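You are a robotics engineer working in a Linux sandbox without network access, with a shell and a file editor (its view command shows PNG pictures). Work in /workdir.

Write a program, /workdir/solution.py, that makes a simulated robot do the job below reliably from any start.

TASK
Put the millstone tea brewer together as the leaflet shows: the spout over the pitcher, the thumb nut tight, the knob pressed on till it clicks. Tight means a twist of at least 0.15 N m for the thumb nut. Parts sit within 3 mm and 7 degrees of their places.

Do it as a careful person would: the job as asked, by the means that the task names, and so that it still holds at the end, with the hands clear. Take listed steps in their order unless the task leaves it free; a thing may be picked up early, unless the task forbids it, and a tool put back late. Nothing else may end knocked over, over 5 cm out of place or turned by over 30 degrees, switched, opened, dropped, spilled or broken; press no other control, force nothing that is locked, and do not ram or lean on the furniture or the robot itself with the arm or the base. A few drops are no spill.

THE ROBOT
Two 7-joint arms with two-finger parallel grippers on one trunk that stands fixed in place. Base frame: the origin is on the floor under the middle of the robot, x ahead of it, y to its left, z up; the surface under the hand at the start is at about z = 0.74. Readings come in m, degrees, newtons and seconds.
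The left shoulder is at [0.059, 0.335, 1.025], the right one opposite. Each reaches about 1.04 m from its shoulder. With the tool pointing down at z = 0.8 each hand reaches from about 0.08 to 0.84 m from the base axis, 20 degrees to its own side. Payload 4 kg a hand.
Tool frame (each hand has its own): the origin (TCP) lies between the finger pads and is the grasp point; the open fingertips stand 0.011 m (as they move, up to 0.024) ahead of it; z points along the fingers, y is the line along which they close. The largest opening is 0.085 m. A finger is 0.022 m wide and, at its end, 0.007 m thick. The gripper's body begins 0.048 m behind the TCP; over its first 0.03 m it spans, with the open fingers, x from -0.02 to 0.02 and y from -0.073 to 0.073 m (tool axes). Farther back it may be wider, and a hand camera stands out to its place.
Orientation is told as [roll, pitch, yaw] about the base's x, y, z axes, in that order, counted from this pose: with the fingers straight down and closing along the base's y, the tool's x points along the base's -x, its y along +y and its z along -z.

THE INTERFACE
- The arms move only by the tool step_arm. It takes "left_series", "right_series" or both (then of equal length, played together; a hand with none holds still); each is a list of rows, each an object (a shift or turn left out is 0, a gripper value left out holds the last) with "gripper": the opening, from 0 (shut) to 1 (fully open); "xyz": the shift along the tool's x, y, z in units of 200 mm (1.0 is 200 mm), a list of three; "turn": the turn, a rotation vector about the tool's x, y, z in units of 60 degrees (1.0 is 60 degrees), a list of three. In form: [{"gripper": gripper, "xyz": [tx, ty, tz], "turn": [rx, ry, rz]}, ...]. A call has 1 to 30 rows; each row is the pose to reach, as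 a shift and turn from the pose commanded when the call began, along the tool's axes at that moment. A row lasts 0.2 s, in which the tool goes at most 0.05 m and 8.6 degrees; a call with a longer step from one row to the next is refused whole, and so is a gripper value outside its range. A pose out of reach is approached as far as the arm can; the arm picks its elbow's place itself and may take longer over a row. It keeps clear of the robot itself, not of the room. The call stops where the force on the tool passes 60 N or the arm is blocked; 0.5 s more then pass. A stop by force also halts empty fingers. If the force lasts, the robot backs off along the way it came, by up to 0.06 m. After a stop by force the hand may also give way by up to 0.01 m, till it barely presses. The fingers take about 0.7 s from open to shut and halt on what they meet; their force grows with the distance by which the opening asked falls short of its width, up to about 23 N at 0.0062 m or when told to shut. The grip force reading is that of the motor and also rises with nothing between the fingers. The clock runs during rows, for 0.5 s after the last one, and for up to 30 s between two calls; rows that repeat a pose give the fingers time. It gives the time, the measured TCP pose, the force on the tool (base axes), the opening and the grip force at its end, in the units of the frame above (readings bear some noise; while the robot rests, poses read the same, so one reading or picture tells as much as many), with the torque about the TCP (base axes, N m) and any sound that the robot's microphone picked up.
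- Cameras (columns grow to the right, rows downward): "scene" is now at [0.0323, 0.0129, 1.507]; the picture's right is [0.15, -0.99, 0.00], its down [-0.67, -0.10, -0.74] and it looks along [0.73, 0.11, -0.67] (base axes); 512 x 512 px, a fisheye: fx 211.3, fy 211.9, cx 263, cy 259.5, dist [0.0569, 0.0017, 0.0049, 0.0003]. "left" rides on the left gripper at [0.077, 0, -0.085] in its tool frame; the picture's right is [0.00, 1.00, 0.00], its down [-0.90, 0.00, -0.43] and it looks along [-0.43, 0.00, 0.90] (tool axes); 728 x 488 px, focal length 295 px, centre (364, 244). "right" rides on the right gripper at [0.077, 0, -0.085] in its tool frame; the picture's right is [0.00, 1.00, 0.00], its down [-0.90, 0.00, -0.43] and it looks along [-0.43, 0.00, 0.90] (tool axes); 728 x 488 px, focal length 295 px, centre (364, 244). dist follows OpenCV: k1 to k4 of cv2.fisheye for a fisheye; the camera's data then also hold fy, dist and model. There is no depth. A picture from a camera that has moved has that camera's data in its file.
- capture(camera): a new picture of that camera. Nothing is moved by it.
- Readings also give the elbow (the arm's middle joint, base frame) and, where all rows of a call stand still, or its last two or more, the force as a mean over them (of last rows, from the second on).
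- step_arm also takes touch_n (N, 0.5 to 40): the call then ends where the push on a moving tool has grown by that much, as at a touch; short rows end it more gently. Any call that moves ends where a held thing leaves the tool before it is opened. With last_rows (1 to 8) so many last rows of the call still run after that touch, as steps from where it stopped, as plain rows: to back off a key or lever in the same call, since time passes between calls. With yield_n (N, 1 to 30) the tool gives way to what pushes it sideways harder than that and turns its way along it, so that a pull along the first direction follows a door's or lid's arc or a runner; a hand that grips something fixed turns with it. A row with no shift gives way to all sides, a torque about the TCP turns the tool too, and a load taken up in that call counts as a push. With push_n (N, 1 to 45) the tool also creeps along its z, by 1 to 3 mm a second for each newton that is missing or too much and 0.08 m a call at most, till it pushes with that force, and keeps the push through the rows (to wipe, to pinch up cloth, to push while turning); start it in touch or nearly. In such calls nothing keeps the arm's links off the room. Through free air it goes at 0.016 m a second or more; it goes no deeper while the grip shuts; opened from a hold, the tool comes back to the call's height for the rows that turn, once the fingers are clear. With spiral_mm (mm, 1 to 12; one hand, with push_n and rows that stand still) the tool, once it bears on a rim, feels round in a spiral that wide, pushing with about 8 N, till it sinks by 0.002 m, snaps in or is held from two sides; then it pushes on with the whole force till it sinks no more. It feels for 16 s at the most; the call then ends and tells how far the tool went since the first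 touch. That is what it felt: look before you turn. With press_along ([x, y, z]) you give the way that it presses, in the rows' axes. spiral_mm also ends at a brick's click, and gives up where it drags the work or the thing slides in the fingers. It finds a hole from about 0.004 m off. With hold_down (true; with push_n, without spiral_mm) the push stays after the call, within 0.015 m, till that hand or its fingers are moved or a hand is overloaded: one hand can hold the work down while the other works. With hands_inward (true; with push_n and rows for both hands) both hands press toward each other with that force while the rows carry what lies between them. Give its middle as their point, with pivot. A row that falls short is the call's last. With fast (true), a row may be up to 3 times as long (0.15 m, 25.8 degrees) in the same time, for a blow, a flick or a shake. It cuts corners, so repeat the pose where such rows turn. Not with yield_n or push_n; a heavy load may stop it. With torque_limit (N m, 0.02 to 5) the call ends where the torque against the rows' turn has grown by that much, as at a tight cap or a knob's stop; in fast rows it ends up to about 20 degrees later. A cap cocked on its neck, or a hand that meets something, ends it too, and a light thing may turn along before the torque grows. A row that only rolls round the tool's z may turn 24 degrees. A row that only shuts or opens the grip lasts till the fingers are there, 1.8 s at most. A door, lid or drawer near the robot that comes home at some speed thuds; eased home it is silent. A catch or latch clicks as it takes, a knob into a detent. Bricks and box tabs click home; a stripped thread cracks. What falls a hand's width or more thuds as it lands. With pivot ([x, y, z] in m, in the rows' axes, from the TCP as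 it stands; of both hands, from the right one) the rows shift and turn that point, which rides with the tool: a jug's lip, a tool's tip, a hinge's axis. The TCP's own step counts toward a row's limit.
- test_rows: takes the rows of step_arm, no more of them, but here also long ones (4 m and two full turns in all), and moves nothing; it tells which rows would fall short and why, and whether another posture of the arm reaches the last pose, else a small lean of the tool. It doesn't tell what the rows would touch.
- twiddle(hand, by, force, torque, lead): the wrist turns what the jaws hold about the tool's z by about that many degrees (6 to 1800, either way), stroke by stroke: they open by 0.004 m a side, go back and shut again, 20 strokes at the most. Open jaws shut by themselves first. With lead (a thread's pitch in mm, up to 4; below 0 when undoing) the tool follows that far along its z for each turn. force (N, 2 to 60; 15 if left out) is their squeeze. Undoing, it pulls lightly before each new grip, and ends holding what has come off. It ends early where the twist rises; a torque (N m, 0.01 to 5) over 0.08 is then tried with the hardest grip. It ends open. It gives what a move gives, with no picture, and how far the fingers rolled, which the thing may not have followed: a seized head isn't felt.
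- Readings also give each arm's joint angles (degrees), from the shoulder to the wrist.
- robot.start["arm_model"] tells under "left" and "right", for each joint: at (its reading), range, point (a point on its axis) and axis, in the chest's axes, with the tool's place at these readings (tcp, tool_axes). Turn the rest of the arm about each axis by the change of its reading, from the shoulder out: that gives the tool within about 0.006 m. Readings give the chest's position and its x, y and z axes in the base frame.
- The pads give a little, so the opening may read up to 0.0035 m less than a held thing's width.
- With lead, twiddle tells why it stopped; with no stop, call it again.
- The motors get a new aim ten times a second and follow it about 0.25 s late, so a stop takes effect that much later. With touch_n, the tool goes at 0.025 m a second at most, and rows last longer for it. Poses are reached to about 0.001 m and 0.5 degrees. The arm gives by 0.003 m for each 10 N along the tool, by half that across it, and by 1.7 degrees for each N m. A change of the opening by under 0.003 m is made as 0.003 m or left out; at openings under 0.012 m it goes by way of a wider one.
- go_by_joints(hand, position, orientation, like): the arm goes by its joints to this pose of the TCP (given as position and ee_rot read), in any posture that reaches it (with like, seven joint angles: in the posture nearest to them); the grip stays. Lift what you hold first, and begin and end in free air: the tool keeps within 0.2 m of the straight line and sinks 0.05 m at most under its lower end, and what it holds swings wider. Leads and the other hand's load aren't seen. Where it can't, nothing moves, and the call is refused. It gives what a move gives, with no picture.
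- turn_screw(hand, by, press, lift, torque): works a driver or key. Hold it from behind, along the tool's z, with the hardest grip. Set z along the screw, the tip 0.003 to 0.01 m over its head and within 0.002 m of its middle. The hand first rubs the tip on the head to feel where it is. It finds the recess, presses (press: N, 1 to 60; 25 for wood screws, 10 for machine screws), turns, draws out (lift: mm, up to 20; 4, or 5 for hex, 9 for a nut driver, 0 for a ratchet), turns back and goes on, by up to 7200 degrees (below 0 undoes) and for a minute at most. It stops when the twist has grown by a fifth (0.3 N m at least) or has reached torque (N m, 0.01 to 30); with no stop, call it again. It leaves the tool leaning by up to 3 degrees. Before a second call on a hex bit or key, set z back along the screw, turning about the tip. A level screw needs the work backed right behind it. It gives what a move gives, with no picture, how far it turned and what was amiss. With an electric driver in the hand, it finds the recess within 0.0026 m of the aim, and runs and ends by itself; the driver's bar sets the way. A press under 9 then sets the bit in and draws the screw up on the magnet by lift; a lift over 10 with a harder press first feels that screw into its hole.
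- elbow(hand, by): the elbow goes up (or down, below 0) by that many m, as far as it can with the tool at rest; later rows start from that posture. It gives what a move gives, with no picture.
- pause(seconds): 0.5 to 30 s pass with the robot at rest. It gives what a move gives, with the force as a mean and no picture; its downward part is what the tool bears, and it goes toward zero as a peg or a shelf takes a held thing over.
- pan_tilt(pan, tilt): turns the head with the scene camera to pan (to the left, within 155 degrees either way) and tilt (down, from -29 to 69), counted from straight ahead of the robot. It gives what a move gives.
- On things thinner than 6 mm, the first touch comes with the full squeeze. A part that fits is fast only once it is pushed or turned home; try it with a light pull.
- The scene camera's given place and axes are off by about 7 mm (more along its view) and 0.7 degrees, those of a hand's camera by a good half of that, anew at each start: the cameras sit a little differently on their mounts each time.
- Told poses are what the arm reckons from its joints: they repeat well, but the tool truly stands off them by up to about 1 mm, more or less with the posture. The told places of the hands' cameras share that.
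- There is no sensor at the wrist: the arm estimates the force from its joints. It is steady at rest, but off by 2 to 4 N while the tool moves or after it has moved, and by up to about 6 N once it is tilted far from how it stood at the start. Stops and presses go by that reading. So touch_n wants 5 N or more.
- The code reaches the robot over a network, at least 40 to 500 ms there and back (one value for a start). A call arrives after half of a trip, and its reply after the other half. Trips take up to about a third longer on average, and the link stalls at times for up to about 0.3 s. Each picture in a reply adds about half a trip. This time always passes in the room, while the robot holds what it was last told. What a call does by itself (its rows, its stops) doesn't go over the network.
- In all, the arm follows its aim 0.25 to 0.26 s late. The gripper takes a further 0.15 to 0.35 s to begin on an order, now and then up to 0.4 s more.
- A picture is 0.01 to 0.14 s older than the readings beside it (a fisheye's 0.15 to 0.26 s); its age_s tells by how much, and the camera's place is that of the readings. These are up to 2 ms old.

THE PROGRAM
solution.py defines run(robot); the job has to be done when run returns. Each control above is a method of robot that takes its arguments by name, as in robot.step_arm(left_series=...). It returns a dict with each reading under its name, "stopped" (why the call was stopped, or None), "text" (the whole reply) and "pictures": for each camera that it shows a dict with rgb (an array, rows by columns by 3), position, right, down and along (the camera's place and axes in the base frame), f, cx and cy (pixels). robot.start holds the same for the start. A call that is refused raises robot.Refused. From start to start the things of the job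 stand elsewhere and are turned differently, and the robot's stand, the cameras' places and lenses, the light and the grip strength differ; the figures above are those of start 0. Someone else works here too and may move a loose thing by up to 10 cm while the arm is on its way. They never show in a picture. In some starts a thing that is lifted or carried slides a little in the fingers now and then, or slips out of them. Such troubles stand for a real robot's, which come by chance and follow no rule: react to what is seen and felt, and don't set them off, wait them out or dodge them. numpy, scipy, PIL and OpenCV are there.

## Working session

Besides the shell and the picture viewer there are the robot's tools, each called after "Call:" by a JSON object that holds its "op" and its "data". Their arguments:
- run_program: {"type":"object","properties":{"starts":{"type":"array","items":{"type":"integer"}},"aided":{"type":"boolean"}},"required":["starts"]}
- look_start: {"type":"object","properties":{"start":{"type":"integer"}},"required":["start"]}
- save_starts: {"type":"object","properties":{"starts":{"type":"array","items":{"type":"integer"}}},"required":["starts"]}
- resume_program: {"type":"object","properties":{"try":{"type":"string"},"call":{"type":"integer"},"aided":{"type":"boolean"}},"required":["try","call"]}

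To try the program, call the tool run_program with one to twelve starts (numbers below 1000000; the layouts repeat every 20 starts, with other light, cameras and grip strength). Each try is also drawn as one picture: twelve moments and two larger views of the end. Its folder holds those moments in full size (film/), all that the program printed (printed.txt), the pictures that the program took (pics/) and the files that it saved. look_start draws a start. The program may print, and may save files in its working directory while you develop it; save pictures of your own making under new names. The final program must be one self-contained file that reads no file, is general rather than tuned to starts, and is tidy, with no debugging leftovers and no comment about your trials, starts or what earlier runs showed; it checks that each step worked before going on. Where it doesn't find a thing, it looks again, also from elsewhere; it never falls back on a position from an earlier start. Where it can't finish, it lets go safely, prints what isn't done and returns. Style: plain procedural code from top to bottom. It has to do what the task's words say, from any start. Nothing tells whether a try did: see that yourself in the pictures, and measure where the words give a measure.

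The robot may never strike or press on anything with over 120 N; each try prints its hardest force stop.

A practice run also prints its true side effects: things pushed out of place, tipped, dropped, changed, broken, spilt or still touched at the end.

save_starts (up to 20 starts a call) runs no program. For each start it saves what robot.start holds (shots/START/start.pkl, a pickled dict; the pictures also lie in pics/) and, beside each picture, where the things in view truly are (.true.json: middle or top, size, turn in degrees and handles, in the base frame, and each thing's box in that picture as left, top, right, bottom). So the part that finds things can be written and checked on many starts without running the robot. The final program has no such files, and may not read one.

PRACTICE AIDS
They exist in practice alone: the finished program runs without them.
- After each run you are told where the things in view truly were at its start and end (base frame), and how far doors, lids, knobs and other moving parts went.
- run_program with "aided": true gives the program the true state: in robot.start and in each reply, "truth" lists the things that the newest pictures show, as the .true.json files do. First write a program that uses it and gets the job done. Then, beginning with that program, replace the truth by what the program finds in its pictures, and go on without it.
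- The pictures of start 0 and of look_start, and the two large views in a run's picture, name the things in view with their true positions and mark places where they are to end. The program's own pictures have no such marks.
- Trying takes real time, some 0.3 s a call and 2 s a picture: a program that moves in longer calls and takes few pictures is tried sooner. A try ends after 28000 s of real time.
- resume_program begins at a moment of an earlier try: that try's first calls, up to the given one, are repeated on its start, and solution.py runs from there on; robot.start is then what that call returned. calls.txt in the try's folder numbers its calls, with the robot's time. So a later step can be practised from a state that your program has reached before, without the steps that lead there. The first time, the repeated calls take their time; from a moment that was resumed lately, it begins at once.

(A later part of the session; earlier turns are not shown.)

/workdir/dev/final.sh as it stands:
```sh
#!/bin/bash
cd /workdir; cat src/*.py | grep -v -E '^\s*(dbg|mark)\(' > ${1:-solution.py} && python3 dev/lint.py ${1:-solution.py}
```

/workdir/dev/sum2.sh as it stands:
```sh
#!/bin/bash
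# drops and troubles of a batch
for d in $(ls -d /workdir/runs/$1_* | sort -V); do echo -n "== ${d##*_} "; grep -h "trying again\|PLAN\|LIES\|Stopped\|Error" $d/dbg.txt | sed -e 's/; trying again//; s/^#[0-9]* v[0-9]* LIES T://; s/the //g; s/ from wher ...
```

Call:
{"op": "run_program", "data": {"starts": [40,42,43,44,45,46,47,49,51,68,70,81], "aided": true}}

```text
start 40: the program ran to its end; ended at 1240 s after 765 calls; force stops 0; side effects: none; picture: runs/036_start40/film.png
truly, at the start (base frame, m): brewer base middle [0.609, 0.209, 0.749], turned 84.0 degrees; brewer pillar middle [0.592, 0.382, 0.788], turned -86.0 degrees; brewer pitcher middle [0.664, 0.419, 0.764], turned -160.0 degrees; brewer cup middle [0.429, -0.102, 0.754], turned -57.0 degrees; spouted mill bed middle [0.461, 0.381, 0.75], turned 63.0 degrees; nylon washer middle [0.45, 0.269, 0.768], turned 90.0 degrees; millstone bowl middle [0.629, 0.024, 0.771], turned -159.0 degrees; crank handle middle [0.382, 0.164, 0.766], turned -123.0 degrees; infuser basket middle [0.451, 0.102, 0.758], turned 68.0 degrees; millstone lid middle [0.549, -0.076, 0.752], turned 84.0 degrees; thumb nut middle [0.646, 0.233, 0.764], turned -99.0 degrees; lid knob middle [0.51, 0.022, 0.75], turned 69.0 degrees; parts holder middle [0.45, 0.227, 0.757], turned -90.0 degrees; boxed cup pair middle [0.435, -0.22, 0.759], turned -90.0 degrees; oolong packet middle [0.535, -0.22, 0.757], turned -86.0 degrees; brewer leaflet middle [0.774, 0.205, 0.886], turned -90.0 degrees
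truly, at the end (base frame, m): brewer base middle [0.609, 0.209, 0.749], turned 84.0 degrees; brewer pillar middle [0.602, 0.145, 0.796], turned -95.0 degrees; brewer pitcher middle [0.611, 0.225, 0.778], turned -4.0 degrees; brewer cup middle [0.617, 0.289, 0.768], turned -26.0 degrees; spouted mill bed middle [0.603, 0.157, 0.832], turned 85.0 degrees; millstone bowl middle [0.601, 0.134, 0.859], turned -96.0 degrees; crank handle middle [0.597, 0.102, 0.894], turned -119.0 degrees; infuser basket middle [0.601, 0.145, 0.88], turned 77.0 degrees; millstone lid middle [0.601, 0.144, 0.904], turned 100.0 degrees; lid knob middle [0.601, 0.144, 0.918], turned 83.0 degrees; shipping carton back bottom flap middle [0.451, -0.565, 0.751], turned to 0.0 degrees (shut 90.0, open 0.0); shipping carton front bottom flap middle [0.451, -0.425, 0.742], turned to 0.0 degrees (shut 90.0, open 0.0); shipping carton back wall middle [0.535, -0.565, 0.751], turned to 178.0 degrees (shut 90.0, open 0.0); shipping carton left bottom flap middle [0.455, -0.395, 0.748], turned to 0.0 degrees (shut 90.0, open 0.0); red tape gun middle [0.529, -0.789, 0.769], turned 0.0 degrees; shipping carton left wall middle [0.535, -0.395, 0.748], turned to 2.0 degrees (shut 90.0, open 0.0)
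truly, parts that move: shipping carton left bottom flap turns from 90 (shut) to 0 (open) degrees: 0 at the start, 0 to 0 on the way, 0 at the end; shipping carton back bottom flap turns from 90 (shut) to 0 (open) degrees: 0 at the start, 0 to 0 on the way, 0 at the end; shipping carton front bottom flap turns from 90 (shut) to 0 (open) degrees: 0 at the start, 0 to 0 on the way, 0 at the end; shipping carton back wall turns from 90 (shut) to 0 (open) degrees: 178 at the start, 178 to 178 on the way, 178 at the end; shipping carton left wall turns from 90 (shut) to 0 (open) degrees: 2 at the start, 2 to 2 on the way, 2 at the end
real 1989 cpu 366 done 11 The brewer is put together. JUDGE ok

start 42: the program ran to its end; ended at 1402 s after 820 calls; force stops 0; side effects: none; picture: runs/036_start42/film.png
truly, at the start (base frame, m): brewer base middle [0.508, 0.214, 0.749], turned -86.0 degrees; brewer pillar middle [0.606, 0.28, 0.788], turned -15.0 degrees; brewer pitcher middle [0.59, 0.404, 0.764], turned -26.0 degrees; brewer cup middle [0.608, 0.111, 0.754], turned 89.0 degrees; spouted mill bed middle [0.354, 0.39, 0.75], turned -83.0 degrees; nylon washer middle [0.397, 0.27, 0.768], turned 88.0 degrees; millstone bowl middle [0.567, -0.021, 0.771], turned 111.0 degrees; crank handle middle [0.415, 0.036, 0.766], turned -85.0 degrees; infuser basket middle [0.354, 0.104, 0.758], turned 105.0 degrees; millstone lid middle [0.37, -0.029, 0.752], turned 133.0 degrees; thumb nut middle [0.343, 0.209, 0.746], turned 146.0 degrees; lid knob middle [0.478, 0.404, 0.75], turned -117.0 degrees; boxed caddy middle [0.585, -0.22, 0.76], turned -86.0 degrees; oolong packet middle [0.485, -0.22, 0.757], turned -86.0 degrees; parts holder middle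 [0.395, 0.228, 0.757], turned -92.0 degrees; brewer leaflet middle [0.722, 0.206, 0.886], turned -90.0 degrees
truly, at the end (base frame, m): brewer base middle [0.508, 0.214, 0.749], turned -86.0 degrees; brewer pillar middle [0.503, 0.277, 0.796], turned 3.0 degrees; brewer pitcher middle [0.507, 0.198, 0.778], turned -174.0 degrees; brewer cup middle [0.512, 0.132, 0.768], turned -145.0 degrees; spouted mill bed middle [0.504, 0.265, 0.832], turned -86.0 degrees; millstone bowl middle [0.503, 0.289, 0.859], turned 94.0 degrees; crank handle middle [0.501, 0.321, 0.894], turned -50.0 degrees; millstone lid middle [0.503, 0.276, 0.904], turned -171.0 degrees; lid knob middle [0.503, 0.276, 0.918], turned -163.0 degrees; shipping carton back bottom flap middle [0.401, -0.565, 0.751], turned to 0.0 degrees (shut 90.0, open 0.0); shipping carton front bottom flap middle [0.401, -0.425, 0.742], turned to 0.0 degrees (shut 90.0, open 0.0); shipping carton back wall middle [0.485, -0.565, 0.751], turned to 178.0 degrees (shut 90.0, open 0.0); shipping carton left bottom flap middle [0.405, -0.395, 0.748], turned to 0.0 degrees (shut 90.0, open 0.0); red tape gun middle [0.479, -0.789, 0.769], turned 0.0 degrees; shipping carton middle [0.485, -0.425, 0.742], turned -90.0 degrees; shipping carton left wall middle [0.485, -0.395, 0.748], turned to 2.0 degrees (shut 90.0, open 0.0)
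truly, parts that move: shipping carton back bottom flap turns from 90 (shut) to 0 (open) degrees: 0 at the start, 0 to 0 on the way, 0 at the end; shipping carton front bottom flap turns from 90 (shut) to 0 (open) degrees: 0 at the start, 0 to 0 on the way, 0 at the end; shipping carton back wall turns from 90 (shut) to 0 (open) degrees: 178 at the start, 178 to 178 on the way, 178 at the end; shipping carton left bottom flap turns from 90 (shut) to 0 (open) degrees: 0 at the start, 0 to 0 on the way, 0 at the end; shipping carton left top flap turns from 90 (shut) to 0 (open) degrees: 0 at the start, 0 to 0 on the way, 0 at the end; shipping carton left wall turns from 90 (shut) to 0 (open) degrees: 2 at the start, 2 to 2 on the way, 2 at the end; shipping carton back top flap turns from 90 (shut) to 0 (open) degrees: 0 at the start, 0 to 0 on the way, 0 at the end
real 2453 cpu 442 done 11 The brewer is put together. JUDGE cup [-1.6 -2.2  0. ] y0 t0

start 43: the program ran to its end; ended at 1249 s after 820 calls; force stops 0; side effects: none; picture: runs/036_start43/film.png
truly, at the start (base frame, m): brewer base middle [0.472, 0.12, 0.749], turned -91.0 degrees; brewer pillar middle [0.544, 0.282, 0.788], turned 49.0 degrees; brewer pitcher middle [0.466, 0.292, 0.764], turned -91.0 degrees; brewer cup middle [0.568, 0.044, 0.754], turned 90.0 degrees; spouted mill bed middle [0.296, 0.335, 0.75], turned -31.0 degrees; nylon washer middle [0.331, 0.204, 0.768], turned 89.0 degrees; millstone bowl middle [0.473, -0.063, 0.771], turned 162.0 degrees; crank handle middle [0.382, 0.039, 0.766], turned -169.0 degrees; infuser basket middle [0.312, 0.028, 0.758], turned -127.0 degrees; millstone lid middle [0.345, -0.145, 0.752], turned 30.0 degrees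; thumb nut middle [0.411, 0.374, 0.746], turned -174.0 degrees; lid knob middle [0.396, -0.069, 0.75], turned -8.0 degrees; brewer leaflet middle [0.675, 0.155, 0.886], turned -90.0 degrees; oolong packet middle [0.435, -0.27, 0.757], turned -86.0 degrees; boxed caddy middle [0.535, -0.27, 0.76], turned -86.0 degrees; boxed cup pair middle [0.335, -0.27, 0.759], turned -90.0 degrees
truly, at the end (base frame, m): brewer base middle [0.472, 0.12, 0.749], turned -91.0 degrees; brewer pillar middle [0.473, 0.184, 0.796], turned 1.0 degrees; brewer pitcher middle [0.472, 0.103, 0.778], turned 180.0 degrees; brewer cup middle [0.471, 0.039, 0.768], turned 138.0 degrees; spouted mill bed middle [0.474, 0.172, 0.832], turned -89.0 degrees; millstone bowl middle [0.474, 0.195, 0.859], turned 89.0 degrees; crank handle middle [0.475, 0.227, 0.894], turned 81.0 degrees; millstone lid middle [0.474, 0.184, 0.904], turned 102.0 degrees; lid knob middle [0.474, 0.184, 0.918], turned 67.0 degrees; shipping carton back bottom flap middle [0.351, -0.615, 0.751], turned to 0.0 degrees (shut 90.0, open 0.0); shipping carton front bottom flap middle [0.351, -0.475, 0.742], turned to 0.0 degrees (shut 90.0, open 0.0); shipping carton back wall middle [0.435, -0.615, 0.751], turned to 178.0 degrees (shut 90.0, open 0.0); shipping carton left bottom flap middle [0.355, -0.445, 0.748], turned to 0.0 degrees (shut 90.0, open 0.0); shipping carton middle [0.435, -0.475, 0.742], turned -90.0 degrees; shipping carton left wall middle [0.435, -0.445, 0.748], turned to 2.0 degrees (shut 90.0, open 0.0); shipping carton back top flap middle [0.519, -0.615, 0.751], turned to 0.0 degrees (shut 90.0, open 0.0)
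truly, parts that move: shipping carton back bottom flap turns from 90 (shut) to 0 (open) degrees: 0 at the start, 0 to 0 on the way, 0 at the end; shipping carton front bottom flap turns from 90 (shut) to 0 (open) degrees: 0 at the start, 0 to 0 on the way, 0 at the end; shipping carton back wall turns from 90 (shut) to 0 (open) degrees: 178 at the start, 178 to 178 on the way, 178 at the end; shipping carton left bottom flap turns from 90 (shut) to 0 (open) degrees: 0 at the start, 0 to 0 on the way, 0 at the end; shipping carton left wall turns from 90 (shut) to 0 (open) degrees: 2 at the start, 2 to 2 on the way, 2 at the end; shipping carton back top flap turns from 90 (shut) to 0 (open) degrees: 0 at the start, 0 to 0 on the way, 0 at the end
real 1912 cpu 229 done 11 The brewer is put together. JUDGE ok

start 44: the program ran to its end; ended at 1652 s after 994 calls; force stops 0; side effects: none; picture: runs/036_start44/film.png
truly, at the start (base frame, m): brewer base middle [0.515, 0.205, 0.749], turned -90.0 degrees; brewer pillar middle [0.519, 0.366, 0.788], turned 160.0 degrees; brewer pitcher middle [0.598, 0.396, 0.764], turned 71.0 degrees; brewer cup middle [0.539, 0.037, 0.754], turned 16.0 degrees; spouted mill bed middle [0.403, 0.393, 0.75], turned 86.0 degrees; nylon washer middle [0.391, 0.273, 0.768], turned 86.0 degrees; millstone bowl middle [0.573, -0.057, 0.771], turned -106.0 degrees; crank handle middle [0.54, 0.433, 0.766], turned 135.0 degrees; infuser basket middle [0.403, 0.075, 0.758], turned 75.0 degrees; millstone lid middle [0.372, -0.038, 0.752], turned -137.0 degrees; thumb nut middle [0.322, 0.13, 0.746], turned 111.0 degrees; lid knob middle [0.607, 0.248, 0.75], turned 68.0 degrees; parts holder middle [0.388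, 0.231, 0.757], turned -94.0 degrees; oolong packet middle [0.485, -0.22, 0.757], turned -86.0 degrees; brewer leaflet middle [0.722, 0.169, 0.886], turned -88.0 degrees; boxed cup pair middle [0.385, -0.22, 0.759], turned -90.0 degrees
truly, at the end (base frame, m): brewer base middle [0.515, 0.205, 0.749], turned -90.0 degrees; brewer pillar middle [0.515, 0.269, 0.796], turned 179.0 degrees; brewer pitcher middle [0.515, 0.189, 0.778], turned -177.0 degrees; brewer cup middle [0.515, 0.125, 0.768], turned 26.0 degrees; spouted mill bed middle [0.515, 0.257, 0.832], turned -89.0 degrees; millstone bowl middle [0.515, 0.28, 0.859], turned 90.0 degrees; crank handle middle [0.515, 0.312, 0.894], turned 112.0 degrees; millstone lid middle [0.515, 0.268, 0.904], turned -98.0 degrees; lid knob middle [0.515, 0.268, 0.918], turned 7.0 degrees; shipping carton back bottom flap middle [0.401, -0.565, 0.751], turned to 0.0 degrees (shut 90.0, open 0.0); shipping carton front bottom flap middle [0.401, -0.425, 0.742], turned to 0.0 degrees (shut 90.0, open 0.0); shipping carton back wall middle [0.485, -0.565, 0.751], turned to 178.0 degrees (shut 90.0, open 0.0); shipping carton left bottom flap middle [0.405, -0.395, 0.748], turned to 0.0 degrees (shut 90.0, open 0.0); red tape gun middle [0.479, -0.79, 0.769], turned 0.0 degrees; shipping carton left wall middle [0.485, -0.395, 0.748], turned to 2.0 degrees (shut 90.0, open 0.0); shipping carton back top flap middle [0.569, -0.565, 0.751], turned to 0.0 degrees (shut 90.0, open 0.0)
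truly, parts that move: shipping carton back bottom flap turns from 90 (shut) to 0 (open) degrees: 0 at the start, 0 to 0 on the way, 0 at the end; shipping carton front bottom flap turns from 90 (shut) to 0 (open) degrees: 0 at the start, 0 to 0 on the way, 0 at the end; shipping carton back wall turns from 90 (shut) to 0 (open) degrees: 178 at the start, 178 to 178 on the way, 178 at the end; shipping carton left bottom flap turns from 90 (shut) to 0 (open) degrees: 0 at the start, 0 to 0 on the way, 0 at the end; shipping carton left wall turns from 90 (shut) to 0 (open) degrees: 2 at the start, 2 to 2 on the way, 2 at the end; shipping carton back top flap turns from 90 (shut) to 0 (open) degrees: 0 at the start, 0 to 0 on the way, 0 at the end
real 2232 cpu 224 done 11 The brewer is put together. JUDGE ok

start 45: the program ran to its end; ended at 1443 s after 828 calls; force stops 0; side effects: none; picture: runs/036_start45/film.png
truly, at the start (base frame, m): brewer base middle [0.467, 0.145, 0.749], turned -88.0 degrees; brewer pillar middle [0.489, 0.38, 0.788], turned -50.0 degrees; brewer pitcher middle [0.499, 0.306, 0.764], turned 6.0 degrees; brewer cup middle [0.567, 0.059, 0.754], turned -8.0 degrees; spouted mill bed middle [0.333, 0.323, 0.75], turned 74.0 degrees; nylon washer middle [0.335, 0.217, 0.768], turned 90.0 degrees; millstone bowl middle [0.494, -0.097, 0.771], turned -84.0 degrees; crank handle middle [0.575, 0.2, 0.766], turned 170.0 degrees; infuser basket middle [0.3, 0.026, 0.758], turned 28.0 degrees; millstone lid middle [0.381, -0.126, 0.752], turned 92.0 degrees; thumb nut middle [0.419, 0.103, 0.764], turned 1.0 degrees; lid knob middle [0.386, 0.15, 0.75], turned 28.0 degrees; brewer leaflet middle [0.68, 0.138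, 0.886], turned -90.0 degrees; oolong packet middle [0.435, -0.27, 0.757], turned -86.0 degrees; boxed caddy middle [0.535, -0.27, 0.76], turned -86.0 degrees; boxed cup pair middle [0.335, -0.27, 0.759], turned -90.0 degrees
truly, at the end (base frame, m): brewer base middle [0.467, 0.145, 0.749], turned -89.0 degrees; brewer pitcher middle [0.468, 0.128, 0.778], turned -176.0 degrees; brewer cup middle [0.47, 0.065, 0.768], turned 44.0 degrees; spouted mill bed middle [0.466, 0.197, 0.832], turned -86.0 degrees; millstone bowl middle [0.465, 0.22, 0.859], turned 92.0 degrees; crank handle middle [0.464, 0.252, 0.894], turned 46.0 degrees; millstone lid middle [0.465, 0.209, 0.904], turned 132.0 degrees; lid knob middle [0.465, 0.209, 0.918], turned 30.0 degrees; shipping carton back bottom flap middle [0.351, -0.615, 0.751], turned to 0.0 degrees (shut 90.0, open 0.0); shipping carton front bottom flap middle [0.351, -0.475, 0.742], turned to 0.0 degrees (shut 90.0, open 0.0); shipping carton back wall middle [0.435, -0.615, 0.751], turned to 178.0 degrees (shut 90.0, open 0.0); shipping carton left bottom flap middle [0.355, -0.445, 0.748], turned to 0.0 degrees (shut 90.0, open 0.0); shipping carton middle [0.435, -0.475, 0.742], turned -90.0 degrees; shipping carton left wall middle [0.435, -0.445, 0.748], turned to 2.0 degrees (shut 90.0, open 0.0); shipping carton back top flap middle [0.519, -0.615, 0.751], turned to 0.0 degrees (shut 90.0, open 0.0); red tape gun middle [0.429, -0.84, 0.769], turned 0.0 degrees
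truly, parts that move: shipping carton back bottom flap turns from 90 (shut) to 0 (open) degrees: 0 at the start, 0 to 0 on the way, 0 at the end; shipping carton front bottom flap turns from 90 (shut) to 0 (open) degrees: 0 at the start, 0 to 0 on the way, 0 at the end; shipping carton back wall turns from 90 (shut) to 0 (open) degrees: 178 at the start, 178 to 178 on the way, 178 at the end; shipping carton left bottom flap turns from 90 (shut) to 0 (open) degrees: 0 at the start, 0 to 0 on the way, 0 at the end; shipping carton left wall turns from 90 (shut) to 0 (open) degrees: 2 at the start, 2 to 2 on the way, 2 at the end; shipping carton back top flap turns from 90 (shut) to 0 (open) degrees: 0 at the start, 0 to 0 on the way, 0 at the end
real 2207 cpu 322 done 11 The brewer is put together. JUDGE ok

start 46: the program ran to its end; ended at 2180 s after 1227 calls; force stops 0; side effects: none; picture: runs/036_start46/film.png
truly, at the start (base frame, m): brewer base middle [0.459, 0.028, 0.749], turned -94.0 degrees; brewer pillar middle [0.487, 0.181, 0.788], turned 0.0 degrees; brewer pitcher middle [0.502, 0.274, 0.764], turned 122.0 degrees; brewer cup middle [0.562, -0.102, 0.754], turned 88.0 degrees; spouted mill bed middle [0.347, 0.242, 0.75], turned 80.0 degrees; nylon washer middle [0.308, 0.109, 0.768], turned 102.0 degrees; millstone bowl middle [0.526, -0.225, 0.771], turned -124.0 degrees; crank handle middle [0.371, 0.139, 0.766], turned -13.0 degrees; infuser basket middle [0.321, -0.054, 0.758], turned 83.0 degrees; millstone lid middle [0.367, -0.15, 0.752], turned 1.0 degrees; thumb nut middle [0.429, 0.28, 0.746], turned -22.0 degrees; lid knob middle [0.418, -0.233, 0.75], turned -3.0 degrees; brewer leaflet middle [0.671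, 0.031, 0.886], turned -90.0 degrees; oolong packet middle [0.435, -0.37, 0.757], turned -86.0 degrees; boxed caddy middle [0.535, -0.37, 0.76], turned -86.0 degrees; boxed cup pair middle [0.335, -0.37, 0.759], turned -90.0 degrees
truly, at the end (base frame, m): brewer base middle [0.459, 0.028, 0.749], turned -94.0 degrees; brewer pitcher middle [0.458, 0.012, 0.778], turned 175.0 degrees; brewer cup middle [0.453, -0.052, 0.768], turned 167.0 degrees; spouted mill bed middle [0.463, 0.08, 0.832], turned -94.0 degrees; millstone bowl middle [0.465, 0.105, 0.859], turned 84.0 degrees; crank handle middle [0.468, 0.137, 0.894], turned 95.0 degrees; millstone lid middle [0.464, 0.093, 0.904], turned 26.0 degrees; lid knob middle [0.464, 0.093, 0.918], turned 23.0 degrees; shipping carton front bottom flap middle [0.351, -0.575, 0.742], turned to 0.0 degrees (shut 90.0, open 0.0); shipping carton left bottom flap middle [0.355, -0.545, 0.748], turned to 0.0 degrees (shut 90.0, open 0.0); shipping carton back bottom flap middle [0.351, -0.715, 0.751], turned to 0.0 degrees (shut 90.0, open 0.0); shipping carton middle [0.435, -0.575, 0.742], turned -90.0 degrees; shipping carton left wall middle [0.435, -0.545, 0.748], turned to 2.0 degrees (shut 90.0, open 0.0); shipping carton back wall middle [0.435, -0.715, 0.751], turned to 178.0 degrees (shut 90.0, open 0.0); boxed cup pair middle [0.335, -0.37, 0.759], turned -90.0 degrees; shipping carton left top flap middle [0.515, -0.545, 0.748], turned to 0.0 degrees (shut 90.0, open 0.0)
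truly, parts that move: shipping carton front bottom flap turns from 90 (shut) to 0 (open) degrees: 0 at the start, 0 to 0 on the way, 0 at the end; shipping carton left bottom flap turns from 90 (shut) to 0 (open) degrees: 0 at the start, 0 to 0 on the way, 0 at the end; shipping carton back bottom flap turns from 90 (shut) to 0 (open) degrees: 0 at the start, 0 to 0 on the way, 0 at the end; shipping carton left wall turns from 90 (shut) to 0 (open) degrees: 2 at the start, 2 to 2 on the way, 2 at the end; shipping carton back wall turns from 90 (shut) to 0 (open) degrees: 178 at the start, 178 to 178 on the way, 178 at the end; shipping carton left top flap turns from 90 (shut) to 0 (open) degrees: 0 at the start, 0 to 0 on the way, 0 at the end
real 4392 cpu 1582 done 11 The brewer is put together. JUDGE ok

start 47: the program ran to its end; ended at 25 s after 24 calls; force stops 0; side effects: none; picture: runs/036_start47/film.png
truly, at the start (base frame, m): brewer base middle [0.404, 0.218, 0.749], turned -88.0 degrees; brewer pillar middle [0.503, 0.251, 0.788], turned 43.0 degrees; brewer pitcher middle [0.426, 0.401, 0.764], turned -149.0 degrees; brewer cup middle [0.466, 0.048, 0.754], turned 101.0 degrees; spouted mill bed middle [0.291, 0.409, 0.75], turned 90.0 degrees; nylon washer middle [0.299, 0.308, 0.768], turned 93.0 degrees; millstone bowl middle [0.477, -0.05, 0.771], turned 74.0 degrees; crank handle middle [0.296, 0.173, 0.766], turned 86.0 degrees; infuser basket middle [0.288, 0.111, 0.758], turned -27.0 degrees; millstone lid middle [0.389, 0.022, 0.752], turned 0.0 degrees; thumb nut middle [0.279, 0.026, 0.746], turned 48.0 degrees; lid knob middle [0.331, -0.009, 0.75], turned 0.0 degrees; boxed caddy middle [0.485, -0.22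, 0.76], turned -86.0 degrees; oolong packet middle [0.385, -0.22, 0.757], turned -86.0 degrees; brewer leaflet middle [0.626, 0.17, 0.886], turned -91.0 degrees; boxed cup pair middle [0.285, -0.22, 0.759], turned -90.0 degrees
truly, at the end (base frame, m): brewer base middle [0.404, 0.218, 0.749], turned -88.0 degrees; brewer pillar middle [0.503, 0.251, 0.788], turned 43.0 degrees; brewer pitcher middle [0.426, 0.401, 0.764], turned -149.0 degrees; brewer cup middle [0.466, 0.048, 0.754], turned 101.0 degrees; spouted mill bed middle [0.291, 0.409, 0.75], turned 90.0 degrees; nylon washer middle [0.299, 0.308, 0.768], turned 93.0 degrees; millstone bowl middle [0.477, -0.05, 0.771], turned 74.0 degrees; crank handle middle [0.296, 0.173, 0.766], turned 86.0 degrees; infuser basket middle [0.288, 0.111, 0.758], turned -27.0 degrees; millstone lid middle [0.389, 0.022, 0.752], turned 0.0 degrees; thumb nut middle [0.279, 0.026, 0.746], turned 48.0 degrees; lid knob middle [0.331, -0.009, 0.75], turned 0.0 degrees; shipping carton back bottom flap middle [0.301, -0.565, 0.751], turned to 0.0 degrees (shut 90.0, open 0.0); shipping carton back wall middle [0.385, -0.565, 0.751], turned to 178.0 degrees (shut 90.0, open 0.0); shipping carton front bottom flap middle [0.301, -0.425, 0.742], turned to 0.0 degrees (shut 90.0, open 0.0); shipping carton left bottom flap middle [0.305, -0.395, 0.748], turned to 0.0 degrees (shut 90.0, open 0.0)
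truly, parts that move: shipping carton back bottom flap turns from 90 (shut) to 0 (open) degrees: 0 at the start, 0 to 0 on the way, 0 at the end; shipping carton back wall turns from 90 (shut) to 0 (open) degrees: 178 at the start, 178 to 178 on the way, 178 at the end; shipping carton front bottom flap turns from 90 (shut) to 0 (open) degrees: 0 at the start, 0 to 0 on the way, 0 at the end; shipping carton left bottom flap turns from 90 (shut) to 0 (open) degrees: 0 at the start, 0 to 0 on the way, 0 at the end
real 20 cpu 1 done 0 Not done: pillar, pitcher, cup, bed, washer, nut, bowl, bask JUDGE pillar [101.2 -31.   -8. ] y41 t0; pitcher [ 21.4 199.  -14. ] y29 t0; cup [ 59.2 -90.  -14. ] y-0 t0; bed [-110.8  114.6  -82. ] y178 t0

start 49: the program ran to its end; ended at 1043 s after 671 calls; force stops 0; side effects: none; picture: runs/036_start49/film.png
truly, at the start (base frame, m): brewer base middle [0.401, 0.081, 0.749], turned -93.0 degrees; brewer pillar middle [0.425, 0.298, 0.788], turned -125.0 degrees; brewer pitcher middle [0.501, 0.121, 0.764], turned -87.0 degrees; brewer cup middle [0.508, -0.004, 0.754], turned 83.0 degrees; spouted mill bed middle [0.313, 0.275, 0.75], turned -3.0 degrees; nylon washer middle [0.279, 0.171, 0.768], turned 89.0 degrees; millstone bowl middle [0.465, -0.135, 0.771], turned 28.0 degrees; crank handle middle [0.349, -0.205, 0.766], turned -132.0 degrees; infuser basket middle [0.276, 0.011, 0.758], turned 98.0 degrees; millstone lid middle [0.355, -0.141, 0.752], turned 89.0 degrees; thumb nut middle [0.222, 0.14, 0.746], turned -145.0 degrees; lid knob middle [0.517, 0.256, 0.75], turned -159.0 degrees; brewer leaflet middle [0.625, 0.105, 0.886], turned -90.0 degrees; boxed caddy middle [0.485,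 -0.32, 0.76], turned -86.0 degrees; oolong packet middle [0.385, -0.32, 0.757], turned -86.0 degrees; boxed cup pair middle [0.285, -0.32, 0.759], turned -90.0 degrees
truly, at the end (base frame, m): brewer base middle [0.401, 0.081, 0.749], turned -93.0 degrees; brewer pitcher middle [0.401, 0.064, 0.778], turned 178.0 degrees; brewer cup middle [0.396, 0.001, 0.768], turned 129.0 degrees; spouted mill bed middle [0.404, 0.133, 0.832], turned -92.0 degrees; millstone bowl middle [0.404, 0.156, 0.859], turned 88.0 degrees; crank handle middle [0.406, 0.188, 0.894], turned -96.0 degrees; infuser basket middle [0.404, 0.145, 0.88], turned 125.0 degrees; millstone lid middle [0.404, 0.144, 0.904], turned 115.0 degrees; lid knob middle [0.404, 0.144, 0.918], turned -114.0 degrees; shipping carton back bottom flap middle [0.301, -0.665, 0.751], turned to 0.0 degrees (shut 90.0, open 0.0); shipping carton front bottom flap middle [0.301, -0.525, 0.742], turned to 0.0 degrees (shut 90.0, open 0.0); shipping carton left bottom flap middle [0.305, -0.495, 0.748], turned to 0.0 degrees (shut 90.0, open 0.0); shipping carton back wall middle [0.385, -0.665, 0.751], turned to 178.0 degrees (shut 90.0, open 0.0); shipping carton left wall middle [0.385, -0.495, 0.748], turned to 2.0 degrees (shut 90.0, open 0.0); shipping carton back top flap middle [0.469, -0.665, 0.751], turned to 0.0 degrees (shut 90.0, open 0.0); shipping carton left top flap middle [0.465, -0.495, 0.748], turned to 0.0 degrees (shut 90.0, open 0.0)
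truly, parts that move: shipping carton back bottom flap turns from 90 (shut) to 0 (open) degrees: 0 at the start, 0 to 0 on the way, 0 at the end; shipping carton front bottom flap turns from 90 (shut) to 0 (open) degrees: 0 at the start, 0 to 0 on the way, 0 at the end; shipping carton left bottom flap turns from 90 (shut) to 0 (open) degrees: 0 at the start, 0 to 0 on the way, 0 at the end; shipping carton back wall turns from 90 (shut) to 0 (open) degrees: 178 at the start, 178 to 178 on the way, 178 at the end; shipping carton left wall turns from 90 (shut) to 0 (open) degrees: 2 at the start, 2 to 2 on the way, 2 at the end; shipping carton back top flap turns from 90 (shut) to 0 (open) degrees: 0 at the start, 0 to 0 on the way, 0 at the end; shipping carton left top flap turns from 90 (shut) to 0 (open) degrees: 0 at the start, 0 to 0 on the way, 0 at the end
real 1572 cpu 170 done 11 The brewer is put together. JUDGE washer [0.7 0.1 0. ] y-0 t180

start 51: the program ran to its end; ended at 1466 s after 985 calls; force stops 0; side effects: none; picture: runs/036_start51/film.png
truly, at the start (base frame, m): brewer base middle [0.44, 0.096, 0.749], turned -97.0 degrees; brewer pillar middle [0.476, 0.305, 0.788], turned -164.0 degrees; brewer pitcher middle [0.555, 0.295, 0.764], turned 2.0 degrees; brewer cup middle [0.565, 0.024, 0.754], turned 87.0 degrees; spouted mill bed middle [0.339, 0.311, 0.75], turned -177.0 degrees; nylon washer middle [0.321, 0.209, 0.768], turned 86.0 degrees; millstone bowl middle [0.404, -0.092, 0.771], turned 81.0 degrees; crank handle middle [0.533, 0.103, 0.766], turned 153.0 degrees; infuser basket middle [0.405, -0.198, 0.758], turned -161.0 degrees; millstone lid middle [0.312, -0.041, 0.752], turned -91.0 degrees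; thumb nut middle [0.432, 0.078, 0.76], turned -35.0 degrees; lid knob middle [0.48, -0.168, 0.75], turned -77.0 degrees; boxed caddy middle [0.535, -0.32, 0.76], turned -86.0 degrees; oolong packet middle [0.435, -0.32, 0.757], turned -86.0 degrees; brewer leaflet middle [0.675, 0.105, 0.886], turned -90.0 degrees; boxed cup pair middle [0.335, -0.32, 0.759], turned -90.0 degrees
truly, at the end (base frame, m): brewer base middle [0.44, 0.096, 0.749], turned -97.0 degrees; brewer pillar middle [0.448, 0.159, 0.796], turned 173.0 degrees; brewer pitcher middle [0.439, 0.08, 0.778], turned 176.0 degrees; brewer cup middle [0.431, 0.016, 0.768], turned 121.0 degrees; spouted mill bed middle [0.447, 0.147, 0.832], turned -96.0 degrees; millstone bowl middle [0.45, 0.17, 0.859], turned 82.0 degrees; crank handle middle [0.455, 0.203, 0.894], turned 116.0 degrees; millstone lid middle [0.448, 0.159, 0.904], turned -48.0 degrees; lid knob middle [0.448, 0.159, 0.918], turned -55.0 degrees; shipping carton back bottom flap middle [0.351, -0.665, 0.751], turned to 0.0 degrees (shut 90.0, open 0.0); shipping carton front bottom flap middle [0.351, -0.525, 0.742], turned to 0.0 degrees (shut 90.0, open 0.0); shipping carton left bottom flap middle [0.355, -0.495, 0.748], turned to 0.0 degrees (shut 90.0, open 0.0); shipping carton back wall middle [0.435, -0.665, 0.751], turned to 178.0 degrees (shut 90.0, open 0.0); shipping carton middle [0.435, -0.525, 0.742], turned -90.0 degrees; shipping carton left wall middle [0.435, -0.495, 0.748], turned to 2.0 degrees (shut 90.0, open 0.0); shipping carton back top flap middle [0.519, -0.665, 0.751], turned to 0.0 degrees (shut 90.0, open 0.0)
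truly, parts that move: shipping carton back bottom flap turns from 90 (shut) to 0 (open) degrees: 0 at the start, 0 to 0 on the way, 0 at the end; shipping carton front bottom flap turns from 90 (shut) to 0 (open) degrees: 0 at the start, 0 to 0 on the way, 0 at the end; shipping carton left bottom flap turns from 90 (shut) to 0 (open) degrees: 0 at the start, 0 to 0 on the way, 0 at the end; shipping carton back wall turns from 90 (shut) to 0 (open) degrees: 178 at the start, 178 to 178 on the way, 178 at the end; shipping carton left wall turns from 90 (shut) to 0 (open) degrees: 2 at the start, 2 to 2 on the way, 2 at the end; shipping carton back top flap turns from 90 (shut) to 0 (open) degrees: 0 at the start, 0 to 0 on the way, 0 at the end
real 2352 cpu 436 done 11 The brewer is put together. JUDGE ok

start 68: the program ran to its end; ended at 1302 s after 777 calls; force stops 0; side effects: none; picture: runs/036_start68/film.png
truly, at the start (base frame, m): brewer base middle [0.387, 0.134, 0.749], turned -94.0 degrees; brewer pillar middle [0.397, 0.335, 0.788], turned -93.0 degrees; brewer pitcher middle [0.504, 0.326, 0.764], turned -98.0 degrees; brewer cup middle [0.492, 0.005, 0.754], turned 167.0 degrees; spouted mill bed middle [0.28, 0.354, 0.75], turned 86.0 degrees; nylon washer middle [0.286, 0.248, 0.768], turned 64.0 degrees; millstone bowl middle [0.529, -0.115, 0.771], turned -20.0 degrees; crank handle middle [0.477, 0.19, 0.766], turned -137.0 degrees; infuser basket middle [0.275, 0.057, 0.758], turned 72.0 degrees; millstone lid middle [0.415, -0.129, 0.752], turned -154.0 degrees; thumb nut middle [0.271, -0.043, 0.746], turned 149.0 degrees; lid knob middle [0.496, 0.264, 0.75], turned -20.0 degrees; brewer leaflet middle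 [0.625, 0.155, 0.886], turned -90.0 degrees; boxed caddy middle [0.485, -0.27, 0.76], turned -86.0 degrees; oolong packet middle [0.385, -0.27, 0.757], turned -86.0 degrees; boxed cup pair middle [0.285, -0.27, 0.759], turned -90.0 degrees
truly, at the end (base frame, m): brewer base middle [0.387, 0.134, 0.749], turned -94.0 degrees; brewer pitcher middle [0.386, 0.118, 0.778], turned 178.0 degrees; brewer cup middle [0.382, 0.055, 0.768], turned -167.0 degrees; spouted mill bed middle [0.391, 0.186, 0.832], turned -94.0 degrees; millstone bowl middle [0.393, 0.209, 0.859], turned 86.0 degrees; crank handle middle [0.396, 0.241, 0.894], turned 101.0 degrees; millstone lid middle [0.392, 0.197, 0.904], turned -130.0 degrees; lid knob middle [0.392, 0.198, 0.918], turned -33.0 degrees; shipping carton back bottom flap middle [0.301, -0.615, 0.751], turned to 0.0 degrees (shut 90.0, open 0.0); shipping carton back wall middle [0.385, -0.615, 0.751], turned to 178.0 degrees (shut 90.0, open 0.0); shipping carton front bottom flap middle [0.301, -0.475, 0.742], turned to 0.0 degrees (shut 90.0, open 0.0); shipping carton left bottom flap middle [0.305, -0.445, 0.748], turned to 0.0 degrees (shut 90.0, open 0.0); shipping carton middle [0.385, -0.475, 0.742], turned -90.0 degrees; shipping carton left wall middle [0.385, -0.445, 0.748], turned to 2.0 degrees (shut 90.0, open 0.0); shipping carton back top flap middle [0.469, -0.615, 0.751], turned to 0.0 degrees (shut 90.0, open 0.0); red tape gun middle [0.379, -0.84, 0.769], turned 0.0 degrees
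truly, parts that move: shipping carton back bottom flap turns from 90 (shut) to 0 (open) degrees: 0 at the start, 0 to 0 on the way, 0 at the end; shipping carton back wall turns from 90 (shut) to 0 (open) degrees: 178 at the start, 178 to 178 on the way, 178 at the end; shipping carton front bottom flap turns from 90 (shut) to 0 (open) degrees: 0 at the start, 0 to 0 on the way, 0 at the end; shipping carton left bottom flap turns from 90 (shut) to 0 (open) degrees: 0 at the start, 0 to 0 on the way, 0 at the end; shipping carton left wall turns from 90 (shut) to 0 (open) degrees: 2 at the start, 2 to 2 on the way, 2 at the end; shipping carton back top flap turns from 90 (shut) to 0 (open) degrees: 0 at the start, 0 to 0 on the way, 0 at the end
real 1820 cpu 203 done 11 The brewer is put together. JUDGE ok

start 70: the program ran to its end; ended at 1073 s after 673 calls; force stops 0; side effects: mb stone on the floor; picture: runs/036_start70/film.png
truly, at the start (base frame, m): brewer base middle [0.554, 0.023, 0.749], turned -84.0 degrees; brewer pillar middle [0.661, 0.075, 0.788], turned 135.0 degrees; brewer pitcher middle [0.654, 0.265, 0.764], turned -134.0 degrees; brewer cup middle [0.636, -0.139, 0.754], turned 95.0 degrees; spouted mill bed middle [0.479, 0.235, 0.75], turned 77.0 degrees; nylon washer middle [0.44, 0.107, 0.768], turned 93.0 degrees; millstone bowl middle [0.553, -0.233, 0.771], turned 18.0 degrees; crank handle middle [0.652, -0.053, 0.766], turned -51.0 degrees; infuser basket middle [0.424, -0.064, 0.758], turned 68.0 degrees; millstone lid middle [0.452, -0.238, 0.752], turned -19.0 degrees; thumb nut middle [0.633, 0.199, 0.746], turned -110.0 degrees; lid knob middle [0.585, 0.199, 0.75], turned -1.0 degrees; boxed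 cup pair middle [0.435, -0.37, 0.759], turned -90.0 degrees; parts holder middle [0.442, 0.065, 0.757], turned -87.0 degrees; oolong packet middle [0.535, -0.37, 0.757], turned -86.0 degrees; boxed caddy middle [0.635, -0.37, 0.76], turned -86.0 degrees
truly, at the end (base frame, m): brewer base middle [0.554, 0.023, 0.749], turned -84.0 degrees; brewer pillar middle [0.547, 0.087, 0.796], turned -172.0 degrees; brewer pitcher middle [0.557, 0.007, 0.778], turned -173.0 degrees; brewer cup middle [0.563, -0.057, 0.768], turned 101.0 degrees; spouted mill bed middle [0.549, 0.075, 0.832], turned -82.0 degrees; nylon washer middle [0.547, 0.087, 0.83], turned 94.0 degrees; millstone bowl middle [0.149, -0.385, 0.025], turned -93.0 degrees; crank handle middle [0.652, -0.053, 0.766], turned -51.0 degrees; infuser basket middle [0.424, -0.064, 0.758], turned 68.0 degrees; millstone lid middle [0.452, -0.238, 0.752], turned -19.0 degrees; thumb nut middle [0.547, 0.087, 0.839], turned -138.0 degrees; lid knob middle [0.585, 0.199, 0.75], turned -1.0 degrees; shipping carton front bottom flap middle [0.451, -0.575, 0.742], turned to 0.0 degrees (shut 90.0, open 0.0); shipping carton left bottom flap middle [0.455, -0.545, 0.748], turned to 0.0 degrees (shut 90.0, open 0.0); shipping carton back bottom flap middle [0.451, -0.715, 0.751], turned to 0.0 degrees (shut 90.0, open 0.0); boxed cup pair middle [0.435, -0.37, 0.759], turned -90.0 degrees
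truly, parts that move: shipping carton front bottom flap turns from 90 (shut) to 0 (open) degrees: 0 at the start, 0 to 0 on the way, 0 at the end; shipping carton left bottom flap turns from 90 (shut) to 0 (open) degrees: 0 at the start, 0 to 0 on the way, 0 at the end; shipping carton back bottom flap turns from 90 (shut) to 0 (open) degrees: 0 at the start, 0 to 0 on the way, 0 at the end; shipping carton left top flap turns from 90 (shut) to 0 (open) degrees: 0 at the start, 0 to 0 on the way, 0 at the end; shipping carton left wall turns from 90 (shut) to 0 (open) degrees: 2 at the start, 2 to 2 on the way, 2 at the end
real 4353 cpu 2588 done 6 Not done: bowl, basket, lid, handle, knob JUDGE bowl [-397.7 -460.2 -848. ] y171 t90; basket [-123.3 -150.6 -122. ] y-0 t0; lid [ -95.3 -324.6 -152. ] y0 t0; handle [ 109.3 -183.4 -128. ] y-0 t0

start 81: the program ran to its end; ended at 1159 s after 799 calls; force stops 0; side effects: none; picture: runs/036_start81/film.png
truly, at the start (base frame, m): brewer base middle [0.514, 0.036, 0.749], turned -37.0 degrees; brewer pillar middle [0.475, 0.243, 0.788], turned -151.0 degrees; brewer pitcher middle [0.416, 0.168, 0.764], turned -61.0 degrees; brewer cup middle [0.654, 0.061, 0.754], turned -47.0 degrees; spouted mill bed middle [0.303, 0.111, 0.75], turned 22.0 degrees; nylon washer middle [0.443, -0.053, 0.768], turned 120.0 degrees; millstone bowl middle [0.693, -0.035, 0.771], turned 133.0 degrees; crank handle middle [0.603, 0.085, 0.766], turned -133.0 degrees; infuser basket middle [0.637, -0.207, 0.758], turned -42.0 degrees; millstone lid middle [0.715, -0.137, 0.752], turned 44.0 degrees; thumb nut middle [0.34, 0.154, 0.746], turned -30.0 degrees; lid knob middle [0.359, 0.196, 0.75], turned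 -35.0 degrees; parts holder middle [0.464, -0.09, 0.757], turned -60.0 degrees; brewer leaflet middle [0.686, 0.198, 0.886], turned -45.0 degrees; boxed cup pair middle [0.746, -0.343, 0.759], turned -45.0 degrees; oolong packet middle [0.817, -0.272, 0.757], turned -41.0 degrees
truly, at the end (base frame, m): brewer base middle [0.514, 0.036, 0.749], turned -37.0 degrees; brewer pillar middle [0.462, 0.075, 0.796], turned -128.0 degrees; brewer pitcher middle [0.525, 0.027, 0.778], turned -128.0 degrees; brewer cup middle [0.578, -0.011, 0.768], turned -13.0 degrees; spouted mill bed middle [0.472, 0.068, 0.832], turned -37.0 degrees; millstone bowl middle [0.693, -0.035, 0.771], turned 133.0 degrees; crank handle middle [0.603, 0.085, 0.766], turned -133.0 degrees; infuser basket middle [0.637, -0.207, 0.758], turned -42.0 degrees; millstone lid middle [0.715, -0.137, 0.752], turned 44.0 degrees; thumb nut middle [0.571, -0.139, 0.753], turned 77.0 degrees
truly, parts that move: shipping carton left bottom flap turns from 90 (shut) to 0 (open) degrees: 0 at the start, 0 to 0 on the way, 0 at the end
real 2045 cpu 411 done 5 Not done: nut, bowl, basket, lid, handle, knob JUDGE nut [ 108.1 -213.5  -96. ] y0 t90; bowl [ 238.  -117.9  -88. ] y-10 t0; basket [ 174.1 -281.5 -122. ] y-0 t0; lid [ 252.1 -211.5 -152. ] y0 t0
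```

```bash
cd /workdir; dev/final.sh; dev/sum2.sh 036 60
```

```text
unused set()
1991 lines
== start40 washer [602 145 828] t0;washer slipped;bowl [580 141 822] t24;bowl slipped;basket [489 132 740] t0;basket slipped;
== start42 cup [540 170 746] t58;cup slipped;bowl [620 60 733] t90;bowl slipped;lid [360 -13 740] t0;lid slipped;
== start43 washer [474 184 828] t0;washer slipped;lid [392 -17 729] t162;lid slipped;handle [316 20 738] t89;handle slipped;left hand has no clear way;
== start44 knob [541 136 753] t86;knob slipped;washer [391 273 766] t0;washer slipped;lid [443 213 734] t17;lid slipped;lid is not in its seat;
== start45 nut [405 39 740] t0;nut slipped;bed [407 284 738] t12;bed slipped;handle [437 346 737] t89;handle slipped;
== start46 bed [349 242 740] t0;bed slipped;bowl [570 -75 720] t90;bowl slipped;basket [369 29 736] t29;basket slipped;handle has swung in fingers;handle is not where it was;
== start47 Stopped: left hand has no clear way;
== start49 bed [323 266 740] t0;bed slipped;washer [412 209 740] t180;washer slipped;nut [405 145 839] t0;nut slipped;
== start51 nut [495 -80 740] t0;nut slipped;pitcher [538 238 732] t89;pitcher slipped;lid [356 84 740] t0;lid slipped;2 lid does not sit right;lid is not in its seat;
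== start68 handle [489 126 739] t89;handle slipped;bed [306 350 740] t0;bed slipped;washer [391 199 828] t0;washer slipped;left hand has no clear way;
== start70 pillar [548 123 758] t0;pillar slipped;pitcher [616 151 740] t0;pitcher slipped;left hand does not get to pitcher;bowl [149 -385 -20] t90;bowl slipped;Stopped: bowl is nowhere in sight;
== start81 pillar [462 75 748] t0;pillar slipped;pitcher [523 70 758] t0;pitcher slipped;nut [423 154 740] t180;nut slipped;nut slid down without catching thread, so it is upside down;Stopped: nut could not be placed;
```

```bash
cd /workdir; ls; ls runs | tail -20; cat runs/036_start47/dbg.txt | head -50; cat runs/036_start47/printed.txt; cat runs/036_start47/calls.txt | tail -30
```

```text
dev
drops.pkl
pics
runs
shots
solution.py
src
start0
033_start122
033_start123
034_start1
034_start16
034_start3
034_start6
034_start9
035_start3
036_start40
036_start42
036_start43
036_start44
036_start45
036_start46
036_start47
036_start49
036_start51
036_start68
036_start70
036_start81
#0 v-1 DROPS {np.str_('lid'): np.int64(20), np.str_('bed'): np.int64(5), np.str_('cup'): np.int64(10)}
 #13 TEST left hand would fall short: row 3 (row 3: joint 1 at its end (1 is at the shoulder); short by 0.042 m and 5.0 degrees; another posture of the arm reac
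 #14 TEST left hand would fall short: row 4 (row 4: joint 1 at its end (1 is at the shoulder); short by 0.042 m and 0.0 degrees; another posture of the arm reac
 #15 TEST left hand would fall short: row 5 (row 5: joint 1 at its end (1 is at the shoulder); short by 0.037 m and 1.0 degrees; another posture of the arm reac
 #16 TEST left hand would fall short: row 6 (row 6: joint 1 at its end (1 is at the shoulder); short by 0.047 m and 0.0 degrees; another posture of the arm reac
 #17 TEST left hand would fall short: row 3 (row 3: joint 1 at its end (1 is at the shoulder); short by 0.042 m and 5.0 degrees; another posture of the arm reac
 #18 TEST left hand would fall short: row 4 (row 4: joint 1 at its end (1 is at the shoulder); short by 0.042 m and 0.0 degrees; another posture of the arm reac
 #19 TEST left hand would fall short: row 5 (row 5: joint 1 at its end (1 is at the shoulder); short by 0.037 m and 1.0 degrees; another posture of the arm reac
 #20 TEST left hand would fall short: row 6 (row 6: joint 1 at its end (1 is at the shoulder); short by 0.047 m and 0.0 degrees; another posture of the arm reac
Stopped: the left hand has no clear way
Not done: pillar, pitcher, cup, bed, washer, nut, bowl, basket, lid, handle, knob
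real 20 cpu 1 done 0 Not done: pillar, pitcher, cup, bed, washer, nut, bowl, bask JUDGE pillar [101.2 -31.   -8. ] y41 t0; pitcher [ 21.4 199.  -14. ] y29 t0; cup [ 59.2 -90.  -14. ] y-0 t0; bed [-110.8  114.6  -82. ] y178 t0
1 1.4 s step_arm
2 2.6 s step_arm
3 2.9 s test_rows
4 5.0 s step_arm
5 6.3 s pause
6 6.6 s capture
7 7.1 s test_rows
8 11.3 s step_arm
9 11.5 s test_rows
10 13.3 s step_arm
11 14.6 s pause
12 14.8 s capture
13 15.3 s test_rows
14 15.6 s test_rows
15 15.8 s test_rows
16 16.1 s test_rows
17 16.4 s test_rows
18 16.7 s test_rows
19 16.9 s test_rows
20 17.2 s test_rows
21 19.0 s step_arm
22 21.1 s go_by_joints
23 21.4 s test_rows
24 25.0 s step_arm
```

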